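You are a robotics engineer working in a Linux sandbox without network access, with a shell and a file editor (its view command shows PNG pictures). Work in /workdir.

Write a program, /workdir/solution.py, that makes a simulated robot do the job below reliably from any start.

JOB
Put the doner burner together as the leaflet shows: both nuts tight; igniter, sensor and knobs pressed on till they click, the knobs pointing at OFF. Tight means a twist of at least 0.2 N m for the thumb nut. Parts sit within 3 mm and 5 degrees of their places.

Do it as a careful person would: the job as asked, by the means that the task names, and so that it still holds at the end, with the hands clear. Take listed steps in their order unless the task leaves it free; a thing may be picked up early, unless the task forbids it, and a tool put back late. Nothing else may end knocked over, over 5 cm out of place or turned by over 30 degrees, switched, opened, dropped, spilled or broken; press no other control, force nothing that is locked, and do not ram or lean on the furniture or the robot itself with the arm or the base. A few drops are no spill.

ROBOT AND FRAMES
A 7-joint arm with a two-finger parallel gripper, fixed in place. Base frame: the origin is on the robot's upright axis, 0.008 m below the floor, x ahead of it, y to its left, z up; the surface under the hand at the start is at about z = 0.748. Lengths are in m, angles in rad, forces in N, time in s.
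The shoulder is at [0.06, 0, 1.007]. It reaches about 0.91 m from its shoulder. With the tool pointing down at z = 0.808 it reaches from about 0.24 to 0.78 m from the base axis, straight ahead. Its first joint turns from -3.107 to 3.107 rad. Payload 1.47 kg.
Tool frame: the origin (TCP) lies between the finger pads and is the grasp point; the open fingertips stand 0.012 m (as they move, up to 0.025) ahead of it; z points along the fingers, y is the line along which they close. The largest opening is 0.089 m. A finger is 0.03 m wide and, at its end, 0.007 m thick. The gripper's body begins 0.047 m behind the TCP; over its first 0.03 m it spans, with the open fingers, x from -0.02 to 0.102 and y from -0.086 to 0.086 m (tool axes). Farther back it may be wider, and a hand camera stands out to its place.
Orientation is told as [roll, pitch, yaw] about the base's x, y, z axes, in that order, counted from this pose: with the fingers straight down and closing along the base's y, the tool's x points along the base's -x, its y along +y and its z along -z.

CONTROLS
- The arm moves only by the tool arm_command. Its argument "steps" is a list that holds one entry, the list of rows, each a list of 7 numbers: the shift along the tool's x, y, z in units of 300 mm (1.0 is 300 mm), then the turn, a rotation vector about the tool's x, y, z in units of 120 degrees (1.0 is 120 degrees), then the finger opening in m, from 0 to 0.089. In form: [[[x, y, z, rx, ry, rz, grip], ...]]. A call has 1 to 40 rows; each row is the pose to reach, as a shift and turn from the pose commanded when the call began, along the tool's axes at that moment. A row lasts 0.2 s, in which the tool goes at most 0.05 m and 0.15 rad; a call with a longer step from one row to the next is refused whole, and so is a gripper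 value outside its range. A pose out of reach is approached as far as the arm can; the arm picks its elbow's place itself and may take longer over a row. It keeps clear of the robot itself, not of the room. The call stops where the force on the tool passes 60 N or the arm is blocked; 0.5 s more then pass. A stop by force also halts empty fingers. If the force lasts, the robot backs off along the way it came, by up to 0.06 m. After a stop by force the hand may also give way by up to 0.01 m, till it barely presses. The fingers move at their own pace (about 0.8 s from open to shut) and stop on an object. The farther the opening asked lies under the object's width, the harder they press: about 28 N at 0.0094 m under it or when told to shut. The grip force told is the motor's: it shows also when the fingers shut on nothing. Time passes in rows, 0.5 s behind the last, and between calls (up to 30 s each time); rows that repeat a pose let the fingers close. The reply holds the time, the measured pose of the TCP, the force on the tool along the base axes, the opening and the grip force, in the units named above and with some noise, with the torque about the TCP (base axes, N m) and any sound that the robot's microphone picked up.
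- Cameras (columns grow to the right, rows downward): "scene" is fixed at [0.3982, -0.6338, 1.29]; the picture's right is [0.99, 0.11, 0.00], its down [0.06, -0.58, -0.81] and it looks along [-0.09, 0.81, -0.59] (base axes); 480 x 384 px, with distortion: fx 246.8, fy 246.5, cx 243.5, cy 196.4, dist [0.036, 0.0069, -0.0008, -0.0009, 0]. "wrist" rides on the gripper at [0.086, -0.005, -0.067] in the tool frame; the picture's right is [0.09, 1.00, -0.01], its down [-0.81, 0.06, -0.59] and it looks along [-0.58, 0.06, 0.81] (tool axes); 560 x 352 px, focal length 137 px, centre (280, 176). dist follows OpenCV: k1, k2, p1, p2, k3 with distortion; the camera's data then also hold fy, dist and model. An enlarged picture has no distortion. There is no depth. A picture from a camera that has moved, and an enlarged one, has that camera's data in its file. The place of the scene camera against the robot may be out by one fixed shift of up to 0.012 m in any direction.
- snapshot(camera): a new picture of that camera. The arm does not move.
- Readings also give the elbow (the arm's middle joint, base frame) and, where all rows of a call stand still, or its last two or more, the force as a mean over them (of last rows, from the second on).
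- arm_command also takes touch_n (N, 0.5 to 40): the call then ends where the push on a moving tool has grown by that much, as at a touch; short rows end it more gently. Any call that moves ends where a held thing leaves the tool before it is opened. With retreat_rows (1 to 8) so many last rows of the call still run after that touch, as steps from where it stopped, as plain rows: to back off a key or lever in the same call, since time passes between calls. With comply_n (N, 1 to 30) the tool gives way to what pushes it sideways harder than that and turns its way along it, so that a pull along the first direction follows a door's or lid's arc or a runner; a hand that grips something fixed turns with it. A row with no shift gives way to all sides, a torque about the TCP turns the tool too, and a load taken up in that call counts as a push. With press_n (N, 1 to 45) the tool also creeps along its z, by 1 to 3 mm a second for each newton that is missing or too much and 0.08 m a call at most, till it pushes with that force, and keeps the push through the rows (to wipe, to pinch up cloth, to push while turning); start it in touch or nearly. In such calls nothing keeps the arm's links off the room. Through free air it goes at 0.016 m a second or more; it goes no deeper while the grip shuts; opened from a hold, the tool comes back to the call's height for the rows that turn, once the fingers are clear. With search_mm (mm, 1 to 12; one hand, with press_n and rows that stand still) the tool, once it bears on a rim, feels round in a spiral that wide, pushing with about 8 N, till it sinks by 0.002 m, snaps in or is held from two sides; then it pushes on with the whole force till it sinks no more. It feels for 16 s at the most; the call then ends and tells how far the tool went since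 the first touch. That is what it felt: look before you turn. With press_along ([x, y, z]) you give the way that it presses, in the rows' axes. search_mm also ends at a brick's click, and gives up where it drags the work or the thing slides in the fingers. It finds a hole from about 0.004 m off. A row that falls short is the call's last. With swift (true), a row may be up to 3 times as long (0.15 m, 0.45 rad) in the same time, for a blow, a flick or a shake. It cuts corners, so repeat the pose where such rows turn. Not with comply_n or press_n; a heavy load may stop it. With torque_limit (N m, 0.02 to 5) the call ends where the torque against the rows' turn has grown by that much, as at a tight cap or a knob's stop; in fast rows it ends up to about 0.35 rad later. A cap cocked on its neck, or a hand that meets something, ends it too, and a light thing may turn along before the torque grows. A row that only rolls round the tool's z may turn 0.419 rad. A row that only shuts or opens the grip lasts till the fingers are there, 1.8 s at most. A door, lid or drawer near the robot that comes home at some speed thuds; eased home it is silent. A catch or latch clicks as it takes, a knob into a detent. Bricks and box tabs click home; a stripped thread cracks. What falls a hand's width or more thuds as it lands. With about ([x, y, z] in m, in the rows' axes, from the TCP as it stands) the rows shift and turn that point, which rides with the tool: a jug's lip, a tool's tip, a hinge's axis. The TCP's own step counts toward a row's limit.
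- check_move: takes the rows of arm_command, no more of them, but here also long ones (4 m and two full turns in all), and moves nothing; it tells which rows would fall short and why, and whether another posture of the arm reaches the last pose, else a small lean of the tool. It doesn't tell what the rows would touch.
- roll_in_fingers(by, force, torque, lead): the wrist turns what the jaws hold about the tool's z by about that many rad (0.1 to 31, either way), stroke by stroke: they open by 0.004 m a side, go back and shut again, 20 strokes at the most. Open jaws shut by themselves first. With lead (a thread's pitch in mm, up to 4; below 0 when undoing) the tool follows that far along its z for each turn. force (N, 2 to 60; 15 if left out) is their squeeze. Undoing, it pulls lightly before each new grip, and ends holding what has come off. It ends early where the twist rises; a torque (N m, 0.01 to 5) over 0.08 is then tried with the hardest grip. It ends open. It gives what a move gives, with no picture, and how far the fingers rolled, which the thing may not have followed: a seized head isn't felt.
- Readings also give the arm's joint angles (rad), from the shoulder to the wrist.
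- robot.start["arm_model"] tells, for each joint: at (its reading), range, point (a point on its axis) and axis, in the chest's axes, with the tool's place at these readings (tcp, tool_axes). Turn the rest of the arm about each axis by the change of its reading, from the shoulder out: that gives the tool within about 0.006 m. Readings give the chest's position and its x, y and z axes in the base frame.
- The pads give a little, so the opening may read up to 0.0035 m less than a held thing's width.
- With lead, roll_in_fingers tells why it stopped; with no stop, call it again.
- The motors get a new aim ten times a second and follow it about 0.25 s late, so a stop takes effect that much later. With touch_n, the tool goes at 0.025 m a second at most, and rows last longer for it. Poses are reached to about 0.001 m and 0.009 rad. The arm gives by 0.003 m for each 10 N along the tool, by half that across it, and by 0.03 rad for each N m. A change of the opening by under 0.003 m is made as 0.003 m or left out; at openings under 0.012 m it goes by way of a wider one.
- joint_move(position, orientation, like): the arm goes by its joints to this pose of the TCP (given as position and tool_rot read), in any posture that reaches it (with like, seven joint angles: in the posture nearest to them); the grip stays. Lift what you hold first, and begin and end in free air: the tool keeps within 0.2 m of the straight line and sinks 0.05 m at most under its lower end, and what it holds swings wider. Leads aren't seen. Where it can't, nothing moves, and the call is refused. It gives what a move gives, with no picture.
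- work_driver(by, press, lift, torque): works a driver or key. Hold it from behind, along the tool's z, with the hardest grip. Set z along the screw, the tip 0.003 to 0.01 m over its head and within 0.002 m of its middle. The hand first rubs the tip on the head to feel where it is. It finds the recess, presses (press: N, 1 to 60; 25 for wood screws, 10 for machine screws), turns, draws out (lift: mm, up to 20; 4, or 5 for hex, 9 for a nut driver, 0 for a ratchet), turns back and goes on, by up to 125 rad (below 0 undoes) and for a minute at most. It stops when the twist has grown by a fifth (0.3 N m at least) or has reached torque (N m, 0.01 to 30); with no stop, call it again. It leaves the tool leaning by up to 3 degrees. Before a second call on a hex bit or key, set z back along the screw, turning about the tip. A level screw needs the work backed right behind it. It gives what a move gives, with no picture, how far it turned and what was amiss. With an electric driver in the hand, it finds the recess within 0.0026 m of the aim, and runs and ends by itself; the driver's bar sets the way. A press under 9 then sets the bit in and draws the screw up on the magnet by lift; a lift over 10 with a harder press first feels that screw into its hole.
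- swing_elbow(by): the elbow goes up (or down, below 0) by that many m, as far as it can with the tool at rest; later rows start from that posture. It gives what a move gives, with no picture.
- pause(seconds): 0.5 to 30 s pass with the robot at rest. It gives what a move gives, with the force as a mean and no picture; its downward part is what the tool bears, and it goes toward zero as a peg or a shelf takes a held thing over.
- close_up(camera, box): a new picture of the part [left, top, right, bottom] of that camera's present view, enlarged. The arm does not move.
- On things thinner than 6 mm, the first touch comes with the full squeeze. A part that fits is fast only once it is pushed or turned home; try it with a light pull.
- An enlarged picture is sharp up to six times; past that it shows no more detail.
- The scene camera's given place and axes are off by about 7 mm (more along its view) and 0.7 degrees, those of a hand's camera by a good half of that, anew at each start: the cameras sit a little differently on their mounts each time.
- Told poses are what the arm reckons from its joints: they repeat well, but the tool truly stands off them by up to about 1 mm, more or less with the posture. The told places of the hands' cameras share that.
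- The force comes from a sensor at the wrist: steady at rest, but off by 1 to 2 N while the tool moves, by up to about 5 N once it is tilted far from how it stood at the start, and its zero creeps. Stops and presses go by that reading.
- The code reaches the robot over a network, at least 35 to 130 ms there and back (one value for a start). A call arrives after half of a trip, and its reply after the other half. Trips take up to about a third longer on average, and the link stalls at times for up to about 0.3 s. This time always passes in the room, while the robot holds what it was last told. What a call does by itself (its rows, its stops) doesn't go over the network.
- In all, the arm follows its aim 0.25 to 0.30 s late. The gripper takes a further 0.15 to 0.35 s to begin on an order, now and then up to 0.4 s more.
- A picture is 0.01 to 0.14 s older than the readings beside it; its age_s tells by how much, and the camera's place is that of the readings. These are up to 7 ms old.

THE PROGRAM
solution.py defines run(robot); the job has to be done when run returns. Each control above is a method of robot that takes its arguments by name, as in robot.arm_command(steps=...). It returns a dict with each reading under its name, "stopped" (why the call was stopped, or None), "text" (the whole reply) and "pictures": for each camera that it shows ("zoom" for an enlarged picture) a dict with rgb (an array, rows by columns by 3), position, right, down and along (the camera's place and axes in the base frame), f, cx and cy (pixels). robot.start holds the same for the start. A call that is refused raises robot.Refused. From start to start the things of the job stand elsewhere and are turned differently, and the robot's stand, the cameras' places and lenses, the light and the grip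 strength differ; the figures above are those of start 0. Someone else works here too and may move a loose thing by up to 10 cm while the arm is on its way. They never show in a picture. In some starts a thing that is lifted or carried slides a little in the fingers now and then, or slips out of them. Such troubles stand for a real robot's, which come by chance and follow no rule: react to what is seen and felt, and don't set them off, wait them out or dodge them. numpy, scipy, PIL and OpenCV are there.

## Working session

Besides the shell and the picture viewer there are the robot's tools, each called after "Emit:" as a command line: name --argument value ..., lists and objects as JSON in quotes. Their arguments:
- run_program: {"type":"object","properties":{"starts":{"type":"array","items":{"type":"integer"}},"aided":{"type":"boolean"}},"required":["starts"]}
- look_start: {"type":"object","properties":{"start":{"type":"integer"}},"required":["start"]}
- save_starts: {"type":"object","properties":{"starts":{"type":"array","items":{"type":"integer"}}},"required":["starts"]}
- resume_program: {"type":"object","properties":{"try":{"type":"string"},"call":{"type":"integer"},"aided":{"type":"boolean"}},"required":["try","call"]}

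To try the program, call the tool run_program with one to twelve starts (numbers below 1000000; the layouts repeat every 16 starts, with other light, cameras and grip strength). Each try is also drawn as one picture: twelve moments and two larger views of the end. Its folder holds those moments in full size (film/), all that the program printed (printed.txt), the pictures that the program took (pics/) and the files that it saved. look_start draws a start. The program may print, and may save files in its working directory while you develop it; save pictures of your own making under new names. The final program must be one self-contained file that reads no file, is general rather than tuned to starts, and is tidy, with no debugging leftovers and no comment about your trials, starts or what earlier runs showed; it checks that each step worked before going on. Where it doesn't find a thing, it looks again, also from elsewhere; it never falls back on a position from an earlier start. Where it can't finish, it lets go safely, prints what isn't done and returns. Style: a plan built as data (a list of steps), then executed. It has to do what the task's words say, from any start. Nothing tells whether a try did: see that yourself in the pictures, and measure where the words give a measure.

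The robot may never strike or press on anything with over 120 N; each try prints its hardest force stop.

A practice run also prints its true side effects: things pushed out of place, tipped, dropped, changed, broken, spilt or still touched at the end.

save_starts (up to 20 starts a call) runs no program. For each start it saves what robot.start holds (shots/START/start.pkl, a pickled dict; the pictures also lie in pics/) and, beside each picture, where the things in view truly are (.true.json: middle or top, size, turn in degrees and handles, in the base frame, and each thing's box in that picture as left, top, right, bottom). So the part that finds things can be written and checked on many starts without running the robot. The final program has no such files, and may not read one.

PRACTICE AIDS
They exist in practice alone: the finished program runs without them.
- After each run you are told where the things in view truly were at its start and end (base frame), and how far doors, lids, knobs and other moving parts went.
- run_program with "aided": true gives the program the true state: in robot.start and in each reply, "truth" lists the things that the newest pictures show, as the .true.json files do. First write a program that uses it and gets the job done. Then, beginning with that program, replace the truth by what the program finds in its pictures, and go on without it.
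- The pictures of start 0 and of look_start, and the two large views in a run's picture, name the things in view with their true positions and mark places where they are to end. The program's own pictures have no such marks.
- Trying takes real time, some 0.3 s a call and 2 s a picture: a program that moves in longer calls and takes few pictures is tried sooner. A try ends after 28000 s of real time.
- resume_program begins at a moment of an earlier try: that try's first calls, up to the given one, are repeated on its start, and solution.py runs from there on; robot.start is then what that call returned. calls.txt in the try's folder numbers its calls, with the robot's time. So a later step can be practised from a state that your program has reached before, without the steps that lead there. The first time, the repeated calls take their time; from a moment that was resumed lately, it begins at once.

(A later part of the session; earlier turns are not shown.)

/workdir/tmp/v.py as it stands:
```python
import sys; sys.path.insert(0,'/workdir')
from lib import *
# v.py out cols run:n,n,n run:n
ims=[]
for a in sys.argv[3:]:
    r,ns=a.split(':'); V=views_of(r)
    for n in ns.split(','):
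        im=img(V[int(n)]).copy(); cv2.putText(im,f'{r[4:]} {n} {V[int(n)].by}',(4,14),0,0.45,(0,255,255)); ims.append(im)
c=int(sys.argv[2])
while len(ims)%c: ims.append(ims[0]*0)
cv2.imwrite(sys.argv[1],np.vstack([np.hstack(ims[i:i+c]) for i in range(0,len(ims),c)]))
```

Emit:
run_program --starts '[70,71,72,73,74,75,76,77]' --aided true

```text
start 70: the program ran to its end; ended at 2197 s after 1069 calls; force stops 0; side effects: none; picture: runs/026_start70/film.png
truly, at the start (base frame, m): burner case middle [0.678, 0.138, 0.793], turned -80.0 degrees; burner tile middle [0.605, 0.526, 0.753], turned 151.0 degrees; burner tile middle [0.594, 0.443, 0.753], turned -33.0 degrees; burner tile middle [0.513, 0.38, 0.753], turned -2.0 degrees; burner tile middle [0.378, 0.187, 0.753], turned -12.0 degrees; burner guard middle [0.474, 0.124, 0.764], turned 87.0 degrees; spacer middle [0.493, -0.129, 0.766], turned -79.0 degrees; spacer middle [0.74, -0.291, 0.757], turned -171.0 degrees; thumb nut middle [0.482, -0.213, 0.761], turned -171.0 degrees; gas knob middle [0.548, -0.21, 0.769], turned 32.0 degrees; spark igniter middle [0.625, -0.23, 0.781], turned 138.0 degrees; thumb nut middle [0.322, -0.283, 0.753], turned 114.0 degrees; gas knob middle [0.581, -0.324, 0.769], turned -35.0 degrees; flame sensor middle [0.61, -0.303, 0.781], turned 61.0 degrees; guard rest middle [0.487, 0.114, 0.753], turned -80.0 degrees
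truly, at the end (base frame, m): burner case middle [0.677, 0.14, 0.793], turned -81.0 degrees; burner tile middle [0.73, 0.05, 0.799], turned 100.0 degrees; burner tile middle [0.693, 0.266, 0.799], turned 99.0 degrees; burner tile middle [0.716, 0.123, 0.799], turned 100.0 degrees; burner tile middle [0.704, 0.194, 0.799], turned 99.0 degrees; burner guard middle [0.562, 0.139, 0.75], turned 100.0 degrees; spacer middle [0.74, -0.009, 0.803], turned -28.0 degrees; spacer middle [0.684, 0.325, 0.803], turned 32.0 degrees; thumb nut middle [0.683, 0.325, 0.837], turned -128.0 degrees; gas knob middle [0.659, 0.017, 0.812], turned -81.0 degrees; spark igniter middle [0.653, 0.223, 0.82], turned -11.0 degrees; gas knob middle [0.616, 0.275, 0.812], turned -81.0 degrees; flame sensor middle [0.677, 0.078, 0.82], turned -169.0 degrees; guard rest middle [0.488, 0.114, 0.753], turned -80.0 degrees; burner leaflet middle [0.913, 0.234, 0.888], turned -82.0 degrees; parts board middle [0.566, -0.227, 0.757], turned -73.0 degrees

start 71: the program ran to its end; ended at 1577 s after 932 calls; force stops 0; side effects: none; picture: runs/026_start71/film.png
truly, at the start (base frame, m): burner case middle [0.656, 0.205, 0.791], turned -84.0 degrees; burner tile middle [0.473, 0.682, 0.754], turned 43.0 degrees; burner tile middle [0.709, 0.5, 0.754], turned -161.0 degrees; burner tile middle [0.31, 0.418, 0.754], turned -37.0 degrees; burner tile middle [0.547, 0.479, 0.754], turned -9.0 degrees; burner guard middle [0.507, 0.182, 0.767], turned -91.0 degrees; spacer middle [0.644, -0.034, 0.759], turned -124.0 degrees; spacer middle [0.778, -0.038, 0.759], turned 15.0 degrees; thumb nut middle [0.408, -0.205, 0.755], turned 69.0 degrees; gas knob middle [0.491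, -0.183, 0.761], turned -140.0 degrees; spark igniter middle [0.671, -0.196, 0.78], turned 10.0 degrees; thumb nut middle [0.42, 0.116, 0.755], turned 6.0 degrees; gas knob middle [0.64, -0.231, 0.769], turned -50.0 degrees; flame sensor middle [0.713, -0.215, 0.78], turned 79.0 degrees; guard rest middle [0.499, 0.172, 0.756], turned -69.0 degrees
truly, at the end (base frame, m): burner case middle [0.656, 0.205, 0.791], turned -84.0 degrees; burner tile middle [0.684, 0.253, 0.796], turned 96.0 degrees; burner tile middle [0.692, 0.187, 0.796], turned -84.0 degrees; burner tile middle [0.699, 0.121, 0.796], turned -83.0 degrees; burner tile middle [0.677, 0.32, 0.796], turned 97.0 degrees; burner guard middle [0.689, 0.22, 0.815], turned -84.0 degrees; spacer middle [0.671, 0.374, 0.801], turned 55.0 degrees; thumb nut middle [0.671, 0.374, 0.832], turned -2.0 degrees; gas knob middle [0.634, 0.094, 0.808], turned -83.0 degrees; spark igniter middle [0.638, 0.282, 0.815], turned -124.0 degrees; thumb nut middle [0.705, 0.066, 0.832], turned -39.0 degrees; gas knob middle [0.607, 0.331, 0.808], turned -84.0 degrees; flame sensor middle [0.653, 0.149, 0.815], turned 109.0 degrees; burner leaflet middle [0.895, 0.182, 0.891], turned -76.0 degrees; guard rest middle [0.496, 0.178, 0.756], turned -70.0 degrees; parts board middle [0.62, -0.168, 0.759], turned -64.0 degrees

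start 72: the program ran to its end; ended at 1990 s after 969 calls; force stops 0; side effects: none; picture: runs/026_start72/film.png
truly, at the start (base frame, m): burner case middle [0.725, 0.194, 0.792], turned -73.0 degrees; burner tile middle [0.438, 0.471, 0.755], turned -44.0 degrees; burner tile middle [0.682, 0.459, 0.755], turned -125.0 degrees; burner tile middle [0.344, 0.226, 0.755], turned 30.0 degrees; burner tile middle [0.467, 0.629, 0.755], turned 122.0 degrees; burner guard middle [0.517, 0.262, 0.766], turned -96.0 degrees; spacer middle [0.523, -0.252, 0.76], turned 158.0 degrees; spacer middle [0.62, -0.015, 0.76], turned -13.0 degrees; thumb nut middle [0.744, -0.092, 0.764], turned -104.0 degrees; gas knob middle [0.55, -0.112, 0.763], turned -166.0 degrees; spark igniter middle [0.717, -0.154, 0.781], turned -49.0 degrees; thumb nut middle [0.835, -0.109, 0.756], turned -124.0 degrees; gas knob middle [0.627, -0.259, 0.77], turned 16.0 degrees; flame sensor middle [0.753, -0.22, 0.781], turned 95.0 degrees; guard rest middle [0.537, 0.266, 0.756], turned -86.0 degrees
truly, at the end (base frame, m): burner case middle [0.724, 0.194, 0.792], turned -74.0 degrees; burner tile middle [0.724, 0.312, 0.798], turned 106.0 degrees; burner tile middle [0.762, 0.182, 0.798], turned 106.0 degrees; burner tile middle [0.743, 0.246, 0.798], turned 106.0 degrees; burner tile middle [0.781, 0.117, 0.798], turned -74.0 degrees; burner guard middle [0.596, 0.245, 0.774], turned -85.0 degrees; spacer middle [0.708, 0.364, 0.802], turned -7.0 degrees; spacer middle [0.796, 0.065, 0.802], turned -171.0 degrees; thumb nut middle [0.797, 0.065, 0.835], turned -160.0 degrees; gas knob middle [0.632, 0.195, 0.8], turned -79.0 degrees; spark igniter middle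 [0.692, 0.267, 0.817], turned 135.0 degrees; thumb nut middle [0.709, 0.364, 0.835], turned 137.0 degrees; gas knob middle [0.653, 0.311, 0.81], turned -74.0 degrees; flame sensor middle [0.73, 0.137, 0.817], turned -81.0 degrees; guard rest middle [0.535, 0.266, 0.756], turned -85.0 degrees; burner leaflet middle [0.94, 0.252, 0.873], turned -78.0 degrees

start 73: the program ran to its end; ended at 1358 s after 832 calls; force stops 0; side effects: none; picture: runs/026_start73/film.png
truly, at the start (base frame, m): burner case middle [0.709, 0.038, 0.793], turned -92.0 degrees; burner tile middle [0.519, 0.399, 0.755], turned 79.0 degrees; burner tile middle [0.385, 0.11, 0.755], turned 13.0 degrees; burner tile middle [0.511, 0.263, 0.755], turned 142.0 degrees; burner tile middle [0.629, 0.404, 0.755], turned -86.0 degrees; burner guard middle [0.535, 0.022, 0.767], turned 113.0 degrees; spacer middle [0.439, -0.005, 0.76], turned 130.0 degrees; spacer middle [0.724, -0.378, 0.76], turned -22.0 degrees; thumb nut middle [0.753, -0.258, 0.756], turned 45.0 degrees; gas knob middle [0.516, -0.254, 0.77], turned -168.0 degrees; spark igniter middle [0.595, -0.392, 0.782], turned -113.0 degrees; thumb nut middle [0.489, -0.012, 0.756], turned 118.0 degrees; gas knob middle [0.62, -0.462, 0.763], turned -117.0 degrees; flame sensor middle [0.597, -0.299, 0.782], turned 80.0 degrees; parts board middle [0.538, -0.302, 0.76], turned -71.0 degrees
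truly, at the end (base frame, m): burner case middle [0.709, 0.038, 0.793], turned -92.0 degrees; burner tile middle [0.741, -0.056, 0.799], turned -92.0 degrees; burner tile middle [0.743, 0.014, 0.799], turned 88.0 degrees; burner tile middle [0.748, 0.154, 0.799], turned -92.0 degrees; burner tile middle [0.745, 0.083, 0.799], turned -92.0 degrees; burner guard middle [0.745, 0.049, 0.818], turned -92.0 degrees; spacer middle [0.75, 0.21, 0.803], turned 35.0 degrees; spacer middle [0.739, -0.111, 0.803], turned -175.0 degrees; thumb nut middle [0.75, 0.21, 0.836], turned 73.0 degrees; gas knob middle [0.678, 0.176, 0.811], turned -92.0 degrees; spark igniter middle [0.702, 0.12, 0.819], turned -66.0 degrees; thumb nut middle [0.539, -0.14, 0.756], turned -69.0 degrees; gas knob middle [0.67, -0.072, 0.811], turned -92.0 degrees; flame sensor middle [0.675, -0.139, 0.754], turned 64.0 degrees; guard rest middle [0.569, 0.011, 0.756], turned -80.0 degrees; parts board middle [0.538, -0.303, 0.76], turned -71.0 degrees

start 74: the program ran to its end; ended at 1285 s after 803 calls; force stops 0; side effects: none; picture: runs/026_start74/film.png
truly, at the start (base frame, m): burner case middle [0.723, 0.026, 0.778], turned -85.0 degrees; burner tile middle [0.593, 0.542, 0.738], turned -160.0 degrees; burner tile middle [0.763, 0.371, 0.738], turned -91.0 degrees; burner tile middle [0.444, 0.381, 0.738], turned -8.0 degrees; burner tile middle [0.629, 0.341, 0.738], turned -35.0 degrees; burner guard middle [0.55, 0.078, 0.75], turned 83.0 degrees; spacer middle [0.503, -0.154, 0.743], turned -39.0 degrees; spacer middle [0.381, -0.31, 0.743], turned 161.0 degrees; thumb nut middle [0.759, -0.297, 0.739], turned -57.0 degrees; gas knob middle [0.624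, -0.367, 0.754], turned -52.0 degrees; spark igniter middle [0.687, -0.37, 0.766], turned 158.0 degrees; thumb nut middle [0.594, -0.256, 0.747], turned -117.0 degrees; gas knob middle [0.549, -0.477, 0.746], turned 153.0 degrees; flame sensor middle [0.67, -0.305, 0.766], turned -55.0 degrees; guard rest middle [0.55, 0.078, 0.739], turned -97.0 degrees
truly, at the end (base frame, m): burner case middle [0.723, 0.026, 0.778], turned -85.0 degrees; burner tile middle [0.762, 0.006, 0.784], turned 95.0 degrees; burner tile middle [0.756, 0.077, 0.784], turned -86.0 degrees; burner tile middle [0.751, 0.15, 0.784], turned 95.0 degrees; burner tile middle [0.767, -0.068, 0.784], turned -86.0 degrees; burner guard middle [0.759, 0.041, 0.804], turned -85.0 degrees; spacer middle [0.745, 0.21, 0.789], turned -154.0 degrees; thumb nut middle [0.745, 0.21, 0.822], turned 163.0 degrees; gas knob middle [0.674, 0.165, 0.797], turned -86.0 degrees; spark igniter middle [0.706, 0.11, 0.805], turned 92.0 degrees; thumb nut middle [0.772, -0.127, 0.822], turned -161.0 degrees; gas knob middle [0.695, -0.095, 0.797], turned -85.0 degrees; flame sensor middle [0.767, -0.165, 0.738], turned -104.0 degrees; burner leaflet middle [0.94, 0.042, 0.854], turned -87.0 degrees; guard rest middle [0.548, 0.078, 0.739], turned -97.0 degrees; parts board middle [0.606, -0.306, 0.743], turned -73.0 degrees

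start 75: the program ran to its end; ended at 1207 s after 803 calls; force stops 0; side effects: none; picture: runs/026_start75/film.png
truly, at the start (base frame, m): burner case middle [0.649, 0.099, 0.777], turned -64.0 degrees; burner tile middle [0.355, 0.44, 0.738], turned -44.0 degrees; burner tile middle [0.754, 0.421, 0.738], turned -36.0 degrees; burner tile middle [0.659, 0.355, 0.738], turned 155.0 degrees; burner tile middle [0.531, 0.398, 0.738], turned -7.0 degrees; burner guard middle [0.456, 0.095, 0.75], turned 103.0 degrees; spacer middle [0.527, -0.105, 0.742], turned -84.0 degrees; spacer middle [0.528, -0.393, 0.742], turned -148.0 degrees; thumb nut middle [0.463, -0.45, 0.738], turned 146.0 degrees; gas knob middle [0.344, -0.25, 0.745], turned 162.0 degrees; spark igniter middle [0.694, -0.357, 0.765], turned 56.0 degrees; thumb nut middle [0.421, -0.386, 0.738], turned -51.0 degrees; gas knob middle [0.631, -0.373, 0.753], turned -22.0 degrees; flame sensor middle [0.719, -0.375, 0.765], turned -119.0 degrees; guard rest middle [0.442, 0.118, 0.738], turned -72.0 degrees
truly, at the end (base frame, m): burner case middle [0.649, 0.099, 0.777], turned -64.0 degrees; burner tile middle [0.628, 0.223, 0.783], turned 116.0 degrees; burner tile middle [0.724, 0.029, 0.783], turned 116.0 degrees; burner tile middle [0.692, 0.093, 0.783], turned 116.0 degrees; burner tile middle [0.66, 0.159, 0.783], turned -64.0 degrees; burner guard middle [0.676, 0.126, 0.803], turned -64.0 degrees; spacer middle [0.602, 0.276, 0.787], turned 77.0 degrees; spacer middle [0.749, -0.023, 0.787], turned 11.0 degrees; thumb nut middle [0.603, 0.275, 0.823], turned -81.0 degrees; gas knob middle [0.554, 0.209, 0.796], turned -64.0 degrees; spark igniter middle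 [0.603, 0.17, 0.803], turned 73.0 degrees; thumb nut middle [0.749, -0.024, 0.823], turned -18.0 degrees; gas knob middle [0.667, -0.022, 0.796], turned -64.0 degrees; flame sensor middle [0.666, 0.041, 0.803], turned -71.0 degrees; burner leaflet middle [0.938, 0.05, 0.863], turned -86.0 degrees; guard rest middle [0.445, 0.117, 0.738], turned -79.0 degrees

start 76: the program ran to its end; ended at 1803 s after 988 calls; force stops 0; side effects: none; picture: runs/026_start76/film.png
truly, at the start (base frame, m): burner case middle [0.698, -0.09, 0.784], turned -84.0 degrees; burner tile middle [0.637, 0.158, 0.744], turned 86.0 degrees; burner tile middle [0.709, 0.232, 0.744], turned -52.0 degrees; burner tile middle [0.634, 0.283, 0.744], turned 135.0 degrees; burner tile middle [0.336, 0.062, 0.744], turned 71.0 degrees; burner guard middle [0.516, -0.097, 0.756], turned 88.0 degrees; spacer middle [0.462, -0.196, 0.749], turned 55.0 degrees; spacer middle [0.454, -0.275, 0.749], turned 105.0 degrees; thumb nut middle [0.729, -0.359, 0.745], turned 96.0 degrees; gas knob middle [0.501, -0.425, 0.761], turned -119.0 degrees; spark igniter middle [0.609, -0.474, 0.773], turned -102.0 degrees; thumb nut middle [0.438, -0.353, 0.745], turned -79.0 degrees; gas knob middle [0.4, -0.479, 0.752], turned 93.0 degrees; flame sensor middle [0.574, -0.551, 0.773], turned 1.0 degrees; parts board middle [0.555, -0.45, 0.749], turned -94.0 degrees; guard rest middle [0.533, -0.085, 0.745], turned -89.0 degrees
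truly, at the end (base frame, m): burner case middle [0.698, -0.09, 0.784], turned -85.0 degrees; burner tile middle [0.736, -0.11, 0.79], turned -85.0 degrees; burner tile middle [0.73, -0.038, 0.79], turned -84.0 degrees; burner tile middle [0.744, -0.183, 0.79], turned 96.0 degrees; burner tile middle [0.723, 0.034, 0.79], turned -84.0 degrees; burner guard middle [0.58, -0.092, 0.749], turned 93.0 degrees; spacer middle [0.749, -0.241, 0.795], turned 119.0 degrees; spacer middle [0.717, 0.094, 0.795], turned -16.0 degrees; thumb nut middle [0.718, 0.094, 0.831], turned 133.0 degrees; gas knob middle [0.672, -0.211, 0.803], turned -85.0 degrees; spark igniter middle [0.68, -0.006, 0.811], turned -165.0 degrees; thumb nut middle [0.75, -0.242, 0.831], turned -168.0 degrees; gas knob middle [0.647, 0.048, 0.803], turned -84.0 degrees; flame sensor middle [0.694, -0.151, 0.811], turned 24.0 degrees; burner leaflet middle [0.943, -0.122, 0.874], turned -92.0 degrees; guard rest middle [0.526, -0.082, 0.745], turned -87.0 degrees

start 77: the program ran to its end; ended at 2101 s after 1100 calls; force stops 0; side effects: none; picture: runs/026_start77/film.png
truly, at the start (base frame, m): burner case middle [0.655, 0.205, 0.785], turned -90.0 degrees; burner tile middle [0.421, 0.466, 0.746], turned -171.0 degrees; burner tile middle [0.314, 0.566, 0.746], turned 135.0 degrees; burner tile middle [0.365, 0.213, 0.746], turned -49.0 degrees; burner tile middle [0.615, 0.531, 0.746], turned -48.0 degrees; burner guard middle [0.508, 0.222, 0.758], turned -94.0 degrees; spacer middle [0.505, -0.354, 0.75], turned 18.0 degrees; spacer middle [0.703, -0.069, 0.75], turned 68.0 degrees; thumb nut middle [0.592, -0.1, 0.755], turned -152.0 degrees; gas knob middle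 [0.463, -0.175, 0.754], turned -159.0 degrees; spark igniter middle [0.679, -0.228, 0.774], turned -115.0 degrees; thumb nut middle [0.86, -0.068, 0.746], turned -86.0 degrees; gas knob middle [0.591, -0.356, 0.754], turned -97.0 degrees; flame sensor middle [0.645, -0.177, 0.774], turned 49.0 degrees; guard rest middle [0.514, 0.216, 0.747], turned -86.0 degrees
truly, at the end (base frame, m): burner case middle [0.654, 0.205, 0.785], turned -90.0 degrees; burner tile middle [0.69, 0.326, 0.791], turned -90.0 degrees; burner tile middle [0.69, 0.254, 0.791], turned 90.0 degrees; burner tile middle [0.69, 0.181, 0.791], turned 91.0 degrees; burner tile middle [0.691, 0.109, 0.791], turned 90.0 degrees; burner guard middle [0.47, 0.232, 0.752], turned -103.0 degrees; spacer middle [0.691, 0.385, 0.796], turned -112.0 degrees; spacer middle [0.69, 0.051, 0.796], turned 61.0 degrees; thumb nut middle [0.691, 0.384, 0.831], turned 37.0 degrees; gas knob middle [0.617, 0.089, 0.804], turned -90.0 degrees; spark igniter middle [0.644, 0.29, 0.812], turned -162.0 degrees; thumb nut middle [0.69, 0.051, 0.831], turned -80.0 degrees; gas knob middle [0.591, -0.356, 0.754], turned -97.0 degrees; flame sensor middle [0.644, 0.146, 0.812], turned 67.0 degrees; parts board middle [0.618, -0.161, 0.75], turned -61.0 degrees; guard rest middle [0.362, 0.2, 0.747], turned -59.0 degrees
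```

```bash
cd /workdir; ./sm 026 | grep -vE "DROP|dropped|^$" | cut -c1-110 | sed 's/PRINT //' | uniq -c | tr -s ' '; grep -c DROP runs/026_start*/log.txt | tr '\n' ' '
```

```text
 1 == /workdir/runs/026_start70 29 steps
 1 tile 1: row 1 steps farther than a row can; nothing moved
 1 SETDOWN tile
 1 SETDOWN igniter
 1 igniter: the arm was stopped (stopped in row 1: the held thing left the tool; the commanded pose is now 
 1 SETDOWN sensor
 1 sensor: the arm was stopped (stopped in row 3: the held thing left the tool; the commanded pose is now t
 1 SETDOWN sensor
 1 SETDOWN spacer
 5 guard: the fingers find no way to the guard
 1 FAILED guard guard failed time and again
 1 FAILED nut 2 no nut was found
 2 SETDOWN knob
 1 knob 2: row 1 steps farther than a row can; nothing moved
 1 == /workdir/runs/026_start71 26 steps
 1 SETDOWN tile
 1 tile 4: the fingers did not get hold of the tile
 1 SETDOWN igniter
 6 SETDOWN nut
 1 nut 2: the nut cannot be held so that it fits
 2 SETDOWN nut
 1 == /workdir/runs/026_start72 31 steps
 1 SETDOWN igniter
 1 SETDOWN sensor
 1 SETDOWN spacer
 1 spacer 2: row 1 steps farther than a row can; nothing moved
 1 spacer 2: the arm was stopped (stopped in row 4: the held thing left the tool; the commanded pose is now
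 1 FAILED guard no guard was found
 1 nut 2: the nut does not sit in its place
 1 SETDOWN nut
 1 knob 1: the knob is no longer where it was
 1 knob 2: the knob is no longer where it was
 1 knob 2: the fingers met something on their way to the knob
 4 knob 2: the knob is no longer where it was
 1 FAILED knob 2 knob 2 failed time and again
 1 == /workdir/runs/026_start73 35 steps
 1 SETDOWN igniter
 5 sensor: the fingers find no way to the sensor
 1 FAILED sensor sensor failed time and again
 1 SETDOWN spacer
 1 guard: the arm was stopped (stopped in row 1: the held thing left the tool; the commanded pose is now th
 1 guard: the arm was stopped (stopped in row 4: the held thing left the tool; the commanded pose is now th
 1 nut 1: the fingers met something on their way to the nut
 3 nut 2: the fingers met something on their way to the nut
 1 nut 2: the arm was stopped (stopped in row 3: the held thing left the tool; the commanded pose is now th
 3 SETDOWN nut
 1 nut 2: the arm was stopped (stopped in row 6: the held thing left the tool; the commanded pose is now th
 1 FAILED nut 2 nut 2 failed time and again
 1 == /workdir/runs/026_start74 29 steps
 1 tile 1: the fingers did not get hold of the tile
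 1 SETDOWN tile
 1 SETDOWN igniter
 5 sensor: the fingers find no way to the sensor
 1 FAILED sensor sensor failed time and again
 4 SETDOWN nut
 1 == /workdir/runs/026_start75 24 steps
 1 SETDOWN tile
 1 SETDOWN nut
 4 SETDOWN knob
 1 == /workdir/runs/026_start76 29 steps
 1 SETDOWN igniter
 1 SETDOWN sensor
 1 SETDOWN spacer
 5 guard: the fingers find no way to the guard
 1 FAILED guard guard failed time and again
 1 SETDOWN nut
 2 SETDOWN knob
 1 knob 1: the arm does not get there
 1 SETDOWN knob
 1 freeing the hand: the arm does not get there
 1 SETDOWN knob
 1 freeing the hand: the arm does not get there
 1 SETDOWN knob
 1 freeing the hand: the arm does not get there
 1 == /workdir/runs/026_start77 29 steps
 2 SETDOWN tile
 1 SETDOWN igniter
 1 FAILED guard no guard was found
 1 SETDOWN knob
 1 knob 1: the knob does not go in
 1 SETDOWN knob
 1 knob 1: the knob does not go in
 1 SETDOWN knob
 1 knob 1: the knob does not go in
 1 SETDOWN knob
 1 knob 1: the knob does not go in
 1 SETDOWN knob
 1 knob 1: the knob does not go in
 1 SETDOWN knob
 1 FAILED knob 1 knob 1 failed time and again
 1 knob 2: the knob does not go in
 1 SETDOWN knob
runs/026_start70/log.txt:8 runs/026_start71/log.txt:11 runs/026_start72/log.txt:9 runs/026_start73/log.txt:11 runs/026_start74/log.txt:11 runs/026_start75/log.txt:11 runs/026_start76/log.txt:11 runs/026_start77/log.txt:11 
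```

```bash
cd /workdir && for s in 70 71 72 73 74 75 76 77; do grep -E "PRINT|RECOG inspect|PICK|SETDOWN" runs/026_start$s/log.txt | tr -s ' ' | sed -E 's/RECOG inspect (v\[[0-9]+).*-> /\1 /; s/PRINT //' | cut -c1-150 > tmp/l$s.txt; done; g(){ echo "== $1"; grep -A$3 -m1 "$2" tmp/l$1.txt | grep -v dropped; }; g 70 "DROP guard" 4; g 76 "DROP guard" 4; g 72 "DROP guard" 4; g 77 "DROP guard" 4; g 73 "DROP sensor" 4; g 74 "DROP sensor" 4; g 70 "DROP nut 2" 5; g 73 "DROP nut 1" 28; g 72 "knob 2: the knob is no" 7; g 77 "DROP knob 1" 12; g 71 "DROP nut 2" 24
```

```text
== 70
DROP guard [0.5764 0.1378 0.8811] h136
 v[158 guard[0.574 0.1406 0.7495] yaw93 tilt0 0.41 TRUE d[-12. -1.6 0.5] yaw100 tilt0
 v[161 guard[0.5777 0.1154 0.7957] yaw100 tilt2 0.36 TRUE d[-15.7 23.6 -45.7] yaw100 tilt0
 v[178 guard[0.5623 0.1383 0.7498] yaw100 tilt0 1.14 TRUE d[-0.3 0.7 0.2] yaw100 tilt0
== 76
DROP guard [ 0.5774 -0.0904 0.8747] h137
 v[138 guard[ 0.5787 -0.0917 0.7455] yaw92 tilt6 0.45 TRUE d[ 1.3 -0.3 4.5] yaw94 tilt15
 v[141 guard[ 0.5791 -0.0925 0.7496] yaw94 tilt15 0.82 TRUE d[0.9 0.5 0.4] yaw94 tilt15
guard: the fingers find no way to the guard
== 72
DROP guard [0.6177 0.2417 0.8855] h137
 v[157 guard[0.6151 0.2419 0.7664] yaw95 tilt6 0.20 TRUE d[-16.1 3.1 7.6] yaw-84 tilt56
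 v[160 guard[0.6887 0.1886 0.8124] yaw106 tilt2 0.35 TRUE d[-89.7 56.4 -38.4] yaw-84 tilt56
 v[177 guard[0.7526 0.2248 0.798 ] yaw107 tilt5 0.35 TRUE d[-153.6 20.2 -24. ] yaw-84 tilt56
== 77
DROP guard [0.6601 0.2182 0.8741] h136
 v[139 guard[0.6565 0.2176 0.7868] yaw89 tilt2 0.31 TRUE d[-41.5 -0.6 22.2] yaw-90 tilt129
 v[142 guard[0.61 0.1902 0.7875] yaw90 tilt5 0.40 TRUE d[ 5. 26.8 21.5] yaw-90 tilt129
 v[159 guard[0.6082 0.2165 0.7886] yaw90 tilt6 0.39 TRUE d[ 6.8 0.5 20.4] yaw-90 tilt129
== 73
DROP sensor [ 0.652 -0.1435 0.9041] h157
 v[94 sensor[ 0.6056 -0.1513 0.7529] yaw122 tilt90 0.84 TRUE d[1.4 0.3 2.1] yaw-57 tilt90
sensor: the fingers find no way to the sensor
 v[96 sensor[ 0.6061 -0.1516 0.7536] yaw123 tilt90 0.93 TRUE d[0.9 0.6 1.4] yaw-57 tilt90
== 74
DROP sensor [ 0.6997 -0.1368 0.8881] h158
 v[103 sensor[ 0.6843 -0.1622 0.7354] yaw-175 tilt88 0.47 TRUE d[82.7 -2.8 2.6] yaw-104 tilt90
 v[106 sensor[ 0.7661 -0.1655 0.737 ] yaw76 tilt90 0.83 TRUE d[0.9 0.5 1. ] yaw-104 tilt90
sensor: the fingers find no way to the sensor
== 70
== 73
DROP nut 1 [0.515 0.0107 0.8915] h144
 v[153 nut[0.5637 0.0064 0.7658] yaw-89 tilt88 0.15 TRUE d[ -7.7 -71.4 -9.8] yaw-58 tilt180
 v[156 nut[ 0.5553 -0.0651 0.7548] yaw-0 tilt179 0.90 TRUE d[0.7 0.1 1.2] yaw-58 tilt180
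 PICK nut[ 0.5553 -0.0651 0.7548] yaw-0 tilt179 lean54 roll0.7 play14
nut 1: the fingers met something on their way to the nut
 v[159 nut[ 0.7523 -0.2583 0.7545] yaw0 tilt0 1.02 TRUE d[0.7 0.3 1.5] yaw45 tilt0
 PICK nut[ 0.7523 -0.2583 0.7545] yaw0 tilt0 lean8 roll-0.1 play14
 v[167 nut[ 0.5555 -0.0652 0.7551] yaw-0 tilt178 0.85 TRUE d[0.5 0.2 0.9] yaw-58 tilt180
 PICK nut[ 0.5555 -0.0652 0.7551] yaw-0 tilt178 lean54 roll0.7 play14
nut 2: the fingers met something on their way to the nut
 v[170 nut[ 0.5551 -0.065 0.7546] yaw-0 tilt179 0.87 TRUE d[ 0.9 -0. 1.4] yaw-58 tilt180
 PICK nut[ 0.5551 -0.065 0.7546] yaw-0 tilt179 lean54 roll0.7 play14
nut 2: the fingers met something on their way to the nut
 v[173 nut[ 0.5551 -0.065 0.7551] yaw-0 tilt179 0.78 TRUE d[0.9 0. 0.9] yaw-58 tilt180
 PICK nut[ 0.5551 -0.065 0.7551] yaw-0 tilt179 lean54 roll0.7 play14
nut 2: the fingers met something on their way to the nut
 v[176 nut[ 0.5553 -0.065 0.7548] yaw-0 tilt179 0.89 TRUE d[ 0.7 -0. 1.2] yaw-58 tilt180
 PICK nut[ 0.5553 -0.065 0.7548] yaw-0 tilt179 lean54 roll0.7 play14
nut 2: the arm was stopped (stopped in row 3: the held thing left the tool; the commanded pose is now the measured one)
 v[179 nut[ 0.5545 -0.0659 0.7551] yaw0 tilt179 0.88 TRUE d[ 0.5 -0.1 0.9] yaw-58 tilt180
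 PICK nut[ 0.5545 -0.0659 0.7551] yaw0 tilt179 lean54 roll0.6 play14
 SETDOWN nut
 v[183 nut[ 0.5032 -0.0714 0.7617] yaw2 tilt90 0.86 TRUE d[0.8 0.4 0.3] yaw3 tilt90
 PICK nut[ 0.5032 -0.0714 0.7617] yaw2 tilt90 lean30 roll1.1 play14
 SETDOWN nut
 v[187 nut[ 0.4952 -0.0714 0.7551] yaw0 tilt1 1.00 TRUE d[-0.2 0.4 0.9] yaw16 tilt0
 PICK nut[ 0.4952 -0.0714 0.7551] yaw0 tilt1 lean0 roll0.1 play14
DROP nut 2 [ 0.5558 -0.081 0.8908] h143
== 72
knob 2: the knob is no longer where it was
 v[287 knob[0.6235 0.1965 0.7906] yaw-117 tilt143 0.83 TRUE d[ 9.5 0.5 12.4] yaw-79 tilt38
 PICK knob[0.6235 0.1965 0.7906] yaw-117 tilt143 lean37 roll0.2 play14
knob 2: the fingers met something on their way to the knob
 v[290 knob[0.621 0.1941 0.7884] yaw-119 tilt140 0.79 TRUE d[11. 0.9 11.6] yaw-79 tilt43
 PICK knob[0.621 0.1941 0.7884] yaw-119 tilt140 lean45 roll-2.6 play14
knob 2: the knob is no longer where it was
 v[293 knob[0.6209 0.1941 0.7883] yaw-119 tilt140 0.80 TRUE d[11.1 0.9 11.7] yaw-79 tilt43
== 77
DROP knob 1 [ 0.4919 -0.0774 0.8923] h154
 v[226 knob[ 0.5096 -0.0818 0.7751] yaw-151 tilt107 0.35 TRUE d[-109.6 58.8 -22.1] yaw-41 tilt129
 v[229 knob[ 0.3996 -0.023 0.7523] yaw138 tilt130 1.04 TRUE d[ 0.4 -0. 0.7] yaw-41 tilt129
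 PICK knob[ 0.3996 -0.023 0.7523] yaw138 tilt130 lean54 roll1.3 play14
 SETDOWN knob
 v[233 knob[ 0.4443 -0.0266 0.7528] yaw86 tilt0 1.09 TRUE d[ 0.7 -0.4 1.2] yaw87 tilt0
 PICK knob[ 0.4443 -0.0266 0.7528] yaw86 tilt0 lean0 roll-0.0 play14
knob 1: the knob does not go in
 SETDOWN knob
 v[241 knob[0.44 0.3793 0.7522] yaw60 tilt0 1.14 TRUE d[-0. 0.7 1.8] yaw60 tilt0
 PICK knob[0.44 0.3793 0.7522] yaw60 tilt0 lean0 roll-1.8 play14
knob 1: the knob does not go in
== 71
DROP nut 2 [0.5473 0.093 0.8892] h143
 v[164 nut[0.5392 0.1389 0.7544] yaw0 tilt179 0.87 TRUE d[-0.2 0.1 0.6] yaw-46 tilt180
 PICK nut[0.5392 0.1389 0.7544] yaw0 tilt179 lean54 roll0.0 play14
 SETDOWN nut
 v[168 nut[0.4535 0.1154 0.7542] yaw-0 tilt178 0.88 TRUE d[0.5 0.6 0.8] yaw-118 tilt180
 PICK nut[0.4535 0.1154 0.7542] yaw-0 tilt178 lean54 roll-0.5 play14
 SETDOWN nut
 v[172 nut[0.4579 0.0926 0.7543] yaw-0 tilt178 0.87 TRUE d[0.1 0.4 0.7] yaw-143 tilt180
 PICK nut[0.4579 0.0926 0.7543] yaw-0 tilt178 lean54 roll0.5 play14
 SETDOWN nut
 v[176 nut[0.4519 0.0899 0.7544] yaw-0 tilt178 0.89 
 PICK nut[0.4519 0.0899 0.7544] yaw-0 tilt178 lean54 roll-0.1 play14
 SETDOWN nut
 v[180 nut[0.4352 0.0808 0.7547] yaw-0 tilt178 0.87 TRUE d[-0.2 0.2 0.3] yaw-149 tilt180
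 PICK nut[0.4352 0.0808 0.7547] yaw-0 tilt178 lean54 roll-0.7 play14
 SETDOWN nut
nut 2: the nut cannot be held so that it fits
 v[184 nut[0.4299 0.0935 0.7539] yaw-0 tilt178 0.85 
 PICK nut[0.4299 0.0935 0.7539] yaw-0 tilt178 lean54 roll1.0 play14
 SETDOWN nut
 v[188 nut[0.4337 0.0723 0.7539] yaw-0 tilt179 0.89 TRUE d[ 0.3 -0.3 1.1] yaw-130 tilt180
 PICK nut[0.4337 0.0723 0.7539] yaw-0 tilt179 lean54 roll-0.7 play14
 SETDOWN nut
 v[192 nut[0.4606 0.0515 0.7532] yaw0 tilt0 0.94 TRUE d[0.4 0.5 1.8] yaw-45 tilt0
```

```bash
cd /workdir && tail -22 tmp/l70.txt | head -9; python3 tmp/v.py tmp/o.png 4 026_start70:178 026_start76:141 026_start72:157 026_start77:142 026_start73:94,96 026_start74:106,107 026_start72:287,288 026_start71:167,171 026_start73:156,158 026_start77:236,237; ./ctx 026_start71 "SETDOWN nut" 0 0 1 100 >/dev/null; awk '/v\[168, 169\]/{f=1} f{print; if(++n>19) exit}' runs/026_start71/log.txt | tr -s ' ' | cut -c1-170;  ./ctx 026_start73 "nut 1: the fingers met" 5 0 1 200; ./ctx 026_start76 "does not get there" 9 0 1 230
```

```text
FAILED nut 2 no nut was found
 v[295 knob[ 0.5806 -0.3247 0.7676] yaw-35 tilt0 1.12 TRUE d[0.4 0.7 1.4] yaw-35 tilt0
 PICK knob[ 0.5806 -0.3247 0.7676] yaw-35 tilt0 lean0 roll-1.5 play14
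DROP knob 1 [0.6042 0.0428 0.8999] h155
knob 1: dropped
 v[298 knob[0.5998 0.0004 0.78 ] yaw55 tilt85 0.57 TRUE d[-67.8 85.6 -19. ] yaw8 tilt145
 v[301 knob[0.5375 0.0845 0.759 ] yaw-22 tilt168 0.52 TRUE d[-5.5 1.5 2. ] yaw8 tilt145
 v[303 knob[0.5987 0.0099 0.7846] yaw97 tilt93 0.49 TRUE d[-66.7 76.1 -23.6] yaw8 tilt145
 v[305 knob[0.5634 0.2199 0.7838] yaw-52 tilt125 0.48 TRUE d[ -31.4 -133.9 -22.8] yaw8 tilt145
 RECOG inspect v[168, 169] nut[0.4595 0.1038 0.7655] yaw-135 tilt90 -> nut[0.4535 0.1154 0.7542] yaw-0 tilt178 0.88 TRUE d[0.5 0.6 0.8] yaw-118 tilt180
 PICK nut[0.4535 0.1154 0.7542] yaw-0 tilt178 lean54 roll-0.5 play14
 t1068.6 go<fly_over [0.4437 0.1095 0.8488] y-2.61 l0.95 q3 0.10 q7 -2.79 F [-0.8 0.6 -0.2] T [-0.08 -0.08 -0.14] w40.9 0
 match pick v[170] 0.88 nut[0.454 0.1161 0.7542] yaw-0 tilt178 TRUE d[ 0. -0.1 0.8] yaw-118 tilt180
 t1070.0 go<settle [0.4442 0.1104 0.8002] y-2.61 l0.95 q3 0.10 q7 -2.97 F [-0.5 0.9 0. ] T [-0.11 -0.06 -0.16] w40.9 0
 t1071.9 lower<pick [0.4447 0.1107 0.775 ] y-2.62 l0.95 q3 0.09 q7 -3.04 F [-0.7 0.7 0. ] T [-0.1 -0.08 -0.12] w40.9 0
 t1073.6 grip<pick [0.4446 0.1107 0.7752] y-2.61 l0.95 q3 0.09 q7 -3.04 F [-0.7 0.9 0.6] T [-0.11 -0.07 -0.13] w26.7 28
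 t1074.9 go<pick [0.4437 0.1106 0.7951] y-2.61 l0.95 q3 0.10 q7 -2.99 F [-0.9 1. -0.4] T [-0.13 -0.1 -0.2 ] w26.7 28
 SETDOWN nut
 t1076.2 go<fly_over [0.4439 0.1108 0.8502] y-2.61 l0.95 q3 0.12 q7 -2.79 F [-0.6 1. -0.5] T [-0.12 -0.07 -0.17] w26.7 28
 t1080.8 go<fly_over [0.4709 0.1225 0.8501] y-2.10 l0.66 q3 0.93 q7 -0.13 F [0. 0.7 0.3] T [-0.05 -0.05 0. ] w26.7 28
 t1082.2 keep_elbow_up<fly_over [0.4707 0.1217 0.851 ] y-2.10 l0.65 q3 0.48 q7 -0.29 F [0. 0.9 0.1] T [-0.09 -0.02 0.02] w26.7 28 out of reach, approached as far as the a
 match sight_held v[171] 0.81 nut[0.46 0.1033 0.8409] yaw-30 tilt90 TRUE d[-0. 0.7 0.1] yaw-28 tilt88
 t1083.7 go<fly_over [0.4706 0.1218 0.8507] y-2.10 l0.66 q3 0.48 q7 -0.29 F [0.2 0.9 0.1] T [-0.09 -0.01 0.01] w26.7 28
 t1084.8 go<travel [0.4713 0.1223 0.7926] y-2.09 l0.66 q3 0.45 q7 -0.24 F [0.1 0.9 0.3] T [-0.08 -0.03 0.01] w26.7 28
 t1087.5 lower<lay_down [0.4705 0.1223 0.7774] y-2.10 l0.65 q3 0.44 q7 -0.22 F [-0.2 0.8 0.9] T [-0.07 0. 0.01] w26.7 28 stopped in row 10: TOUCH
 t1088.7 lower<lay_down [0.4705 0.1223 0.7774] y-2.10 l0.65 q3 0.44 q7 -0.22 F [-0.1 0.9 0.8] T [-0.08 -0.02 0.02] w26.7 28 stopped in row 2: TOUCH
 t1089.9 grip<let_go [0.4705 0.1223 0.7774] y-2.10 l0.65 q3 0.44 q7 -0.22 F [0. 0.8 0.4] T [-0.09 -0.02 0.01] w33.5 0
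 t1091.4 let_go<lay_down [0.4713 0.1222 0.8191] y-2.09 l0.65 q3 0.46 q7 -0.27 F [-0.1 0.7 0.6] T [-0.07 -0.05 0. ] w33.5 0
 t1092.5 go<fly_over [0.4712 0.1224 0.8504] y-2.09 l0.65 q3 0.47 q7 -0.30 F [0.1 0.7 0.4] T [-0.07 -0.02 -0.01] w33.5 0
 t839.1 go<fly_over [ 0.5456 -0.059 0.8504] y2.61 l0.94 q3 -0.04 q7 2.62 F [-0.4 0.1 0. ] T [-0.02 -0.03 -0.02] w40.7 0
 match pick v[158] 0.90 nut[ 0.5553 -0.0647 0.7548] yaw-0 tilt179 TRUE d[ 0.7 -0.3 1.2] yaw-58 tilt180
 t840.4 go<settle [ 0.5448 -0.0591 0.8011] y2.61 l0.94 q3 -0.01 q7 2.79 F [-0.2 -0.4 0.1] T [ 0.03 -0.01 0.03] w40.7 0
 t842.4 lower<pick [ 0.5448 -0.0587 0.779 ] y2.61 l0.94 q3 0.00 q7 2.85 F [-0.7 0. 1.8] T [ 0.04 -0.01 0.02] w40.7 0 stopped in row 6: TOUCH
 t843.4 lower<pick [ 0.5455 -0.0587 0.7788] y2.61 l0.94 q3 0.00 q7 2.85 F [ 0. -0.5 0.6] T [0.05 0.01 0.05] w40.7 0 stopped in row 1: TOUCH
PRINT nut 1: the fingers met something on their way to the nut
 t1535.4 go<fly_over [ 0.4378 -0.2683 0.8487] y2.62 l0.65 q3 1.34 q7 -0.64 F [-0.1 -0.6 0.3] T [0.08 0.02 0.08] w39.2 23
 t1539.0 go<fly_over [ 0.4418 -0.2636 0.8455] y-2.46 l0.49 q3 1.31 q7 -3.07 F [ 0.3 -0.8 -0.8] T [0.04 0.03 0.02] w39.2 24 out of reach, approached as far as the arm can: row 13 (row 13: joint 7 at its end (1 is at the shoulder); 
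 t1539.9 keep_elbow_up<fly_over [ 0.4419 -0.2634 0.8454] y-2.46 l0.49 q3 1.31 q7 -3.06 F [ 0.4 -0.6 -0.3] T [0.08 0.05 0.03] w39.2 23 out of reach, approached as far as the arm can: row 1
 t1540.7 rise<fly_over [ 0.4414 -0.2643 0.8505] y-2.47 l0.50 q3 1.34 q7 -3.06 F [ 0.1 -0.4 -0.1] T [0.06 0.02 0.05] w39.2 24 out of reach, approached as far as the arm can: row 1 (row 1: joint 7 at its end (1 is at the shoulder); 
 t1544.4 go<swing_to [ 0.4305 -0.2557 1.0986] y2.58 l0.02 q3 0.38 q7 -3.06 F [ 0.4 -0.3 -0.4] T [0.05 0.09 0.05] w39.2 23 out of reach, approached as far as the arm can: row 13 (row 13: joint 6, 7 at its end (1 is at the shoulder)
 t1546.6 go<fly_over [ 0.4348 -0.2561 0.9975] y-2.98 l0.24 q3 1.53 q7 -3.06 F [ 0.4 -0.5 -0.4] T [0.07 0.08 0.03] w39.2 24 out of reach, approached as far as the arm can: row 8 (row 8: joint 6, 7 at its end (1 is at the shoulder);
 t1547.5 keep_elbow_up<fly_over [ 0.4347 -0.2561 0.9977] y-2.98 l0.24 q3 1.53 q7 -3.06 F [ 0.3 -0.7 -0.1] T [0.11 0.06 0.03] w39.2 23 out of reach, approached as far as the arm can: row 1
 t1548.3 rise<fly_over [ 0.4338 -0.2553 1.0027] y-2.99 l0.24 q3 1.55 q7 -3.06 F [ 0.4 -0.2 -0.2] T [0.02 0.07 0.03] w39.2 23 out of reach, approached as far as the arm can: row 1 (row 1: joint 6, 7 at its end (1 is at the shoulder
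 t1550.8 go<swing_to [ 0.4319 -0.2529 1.098 ] y2.62 l0.03 q3 0.46 q7 -3.06 F [ 0.2 -0.4 -0.5] T [0.06 0.06 0.04] w39.2 23 out of reach, approached as far as the arm can: row 8 (row 8: joint 6, 7 at its end (1 is at the shoulder); 
PRINT knob 1: the arm does not get there
```

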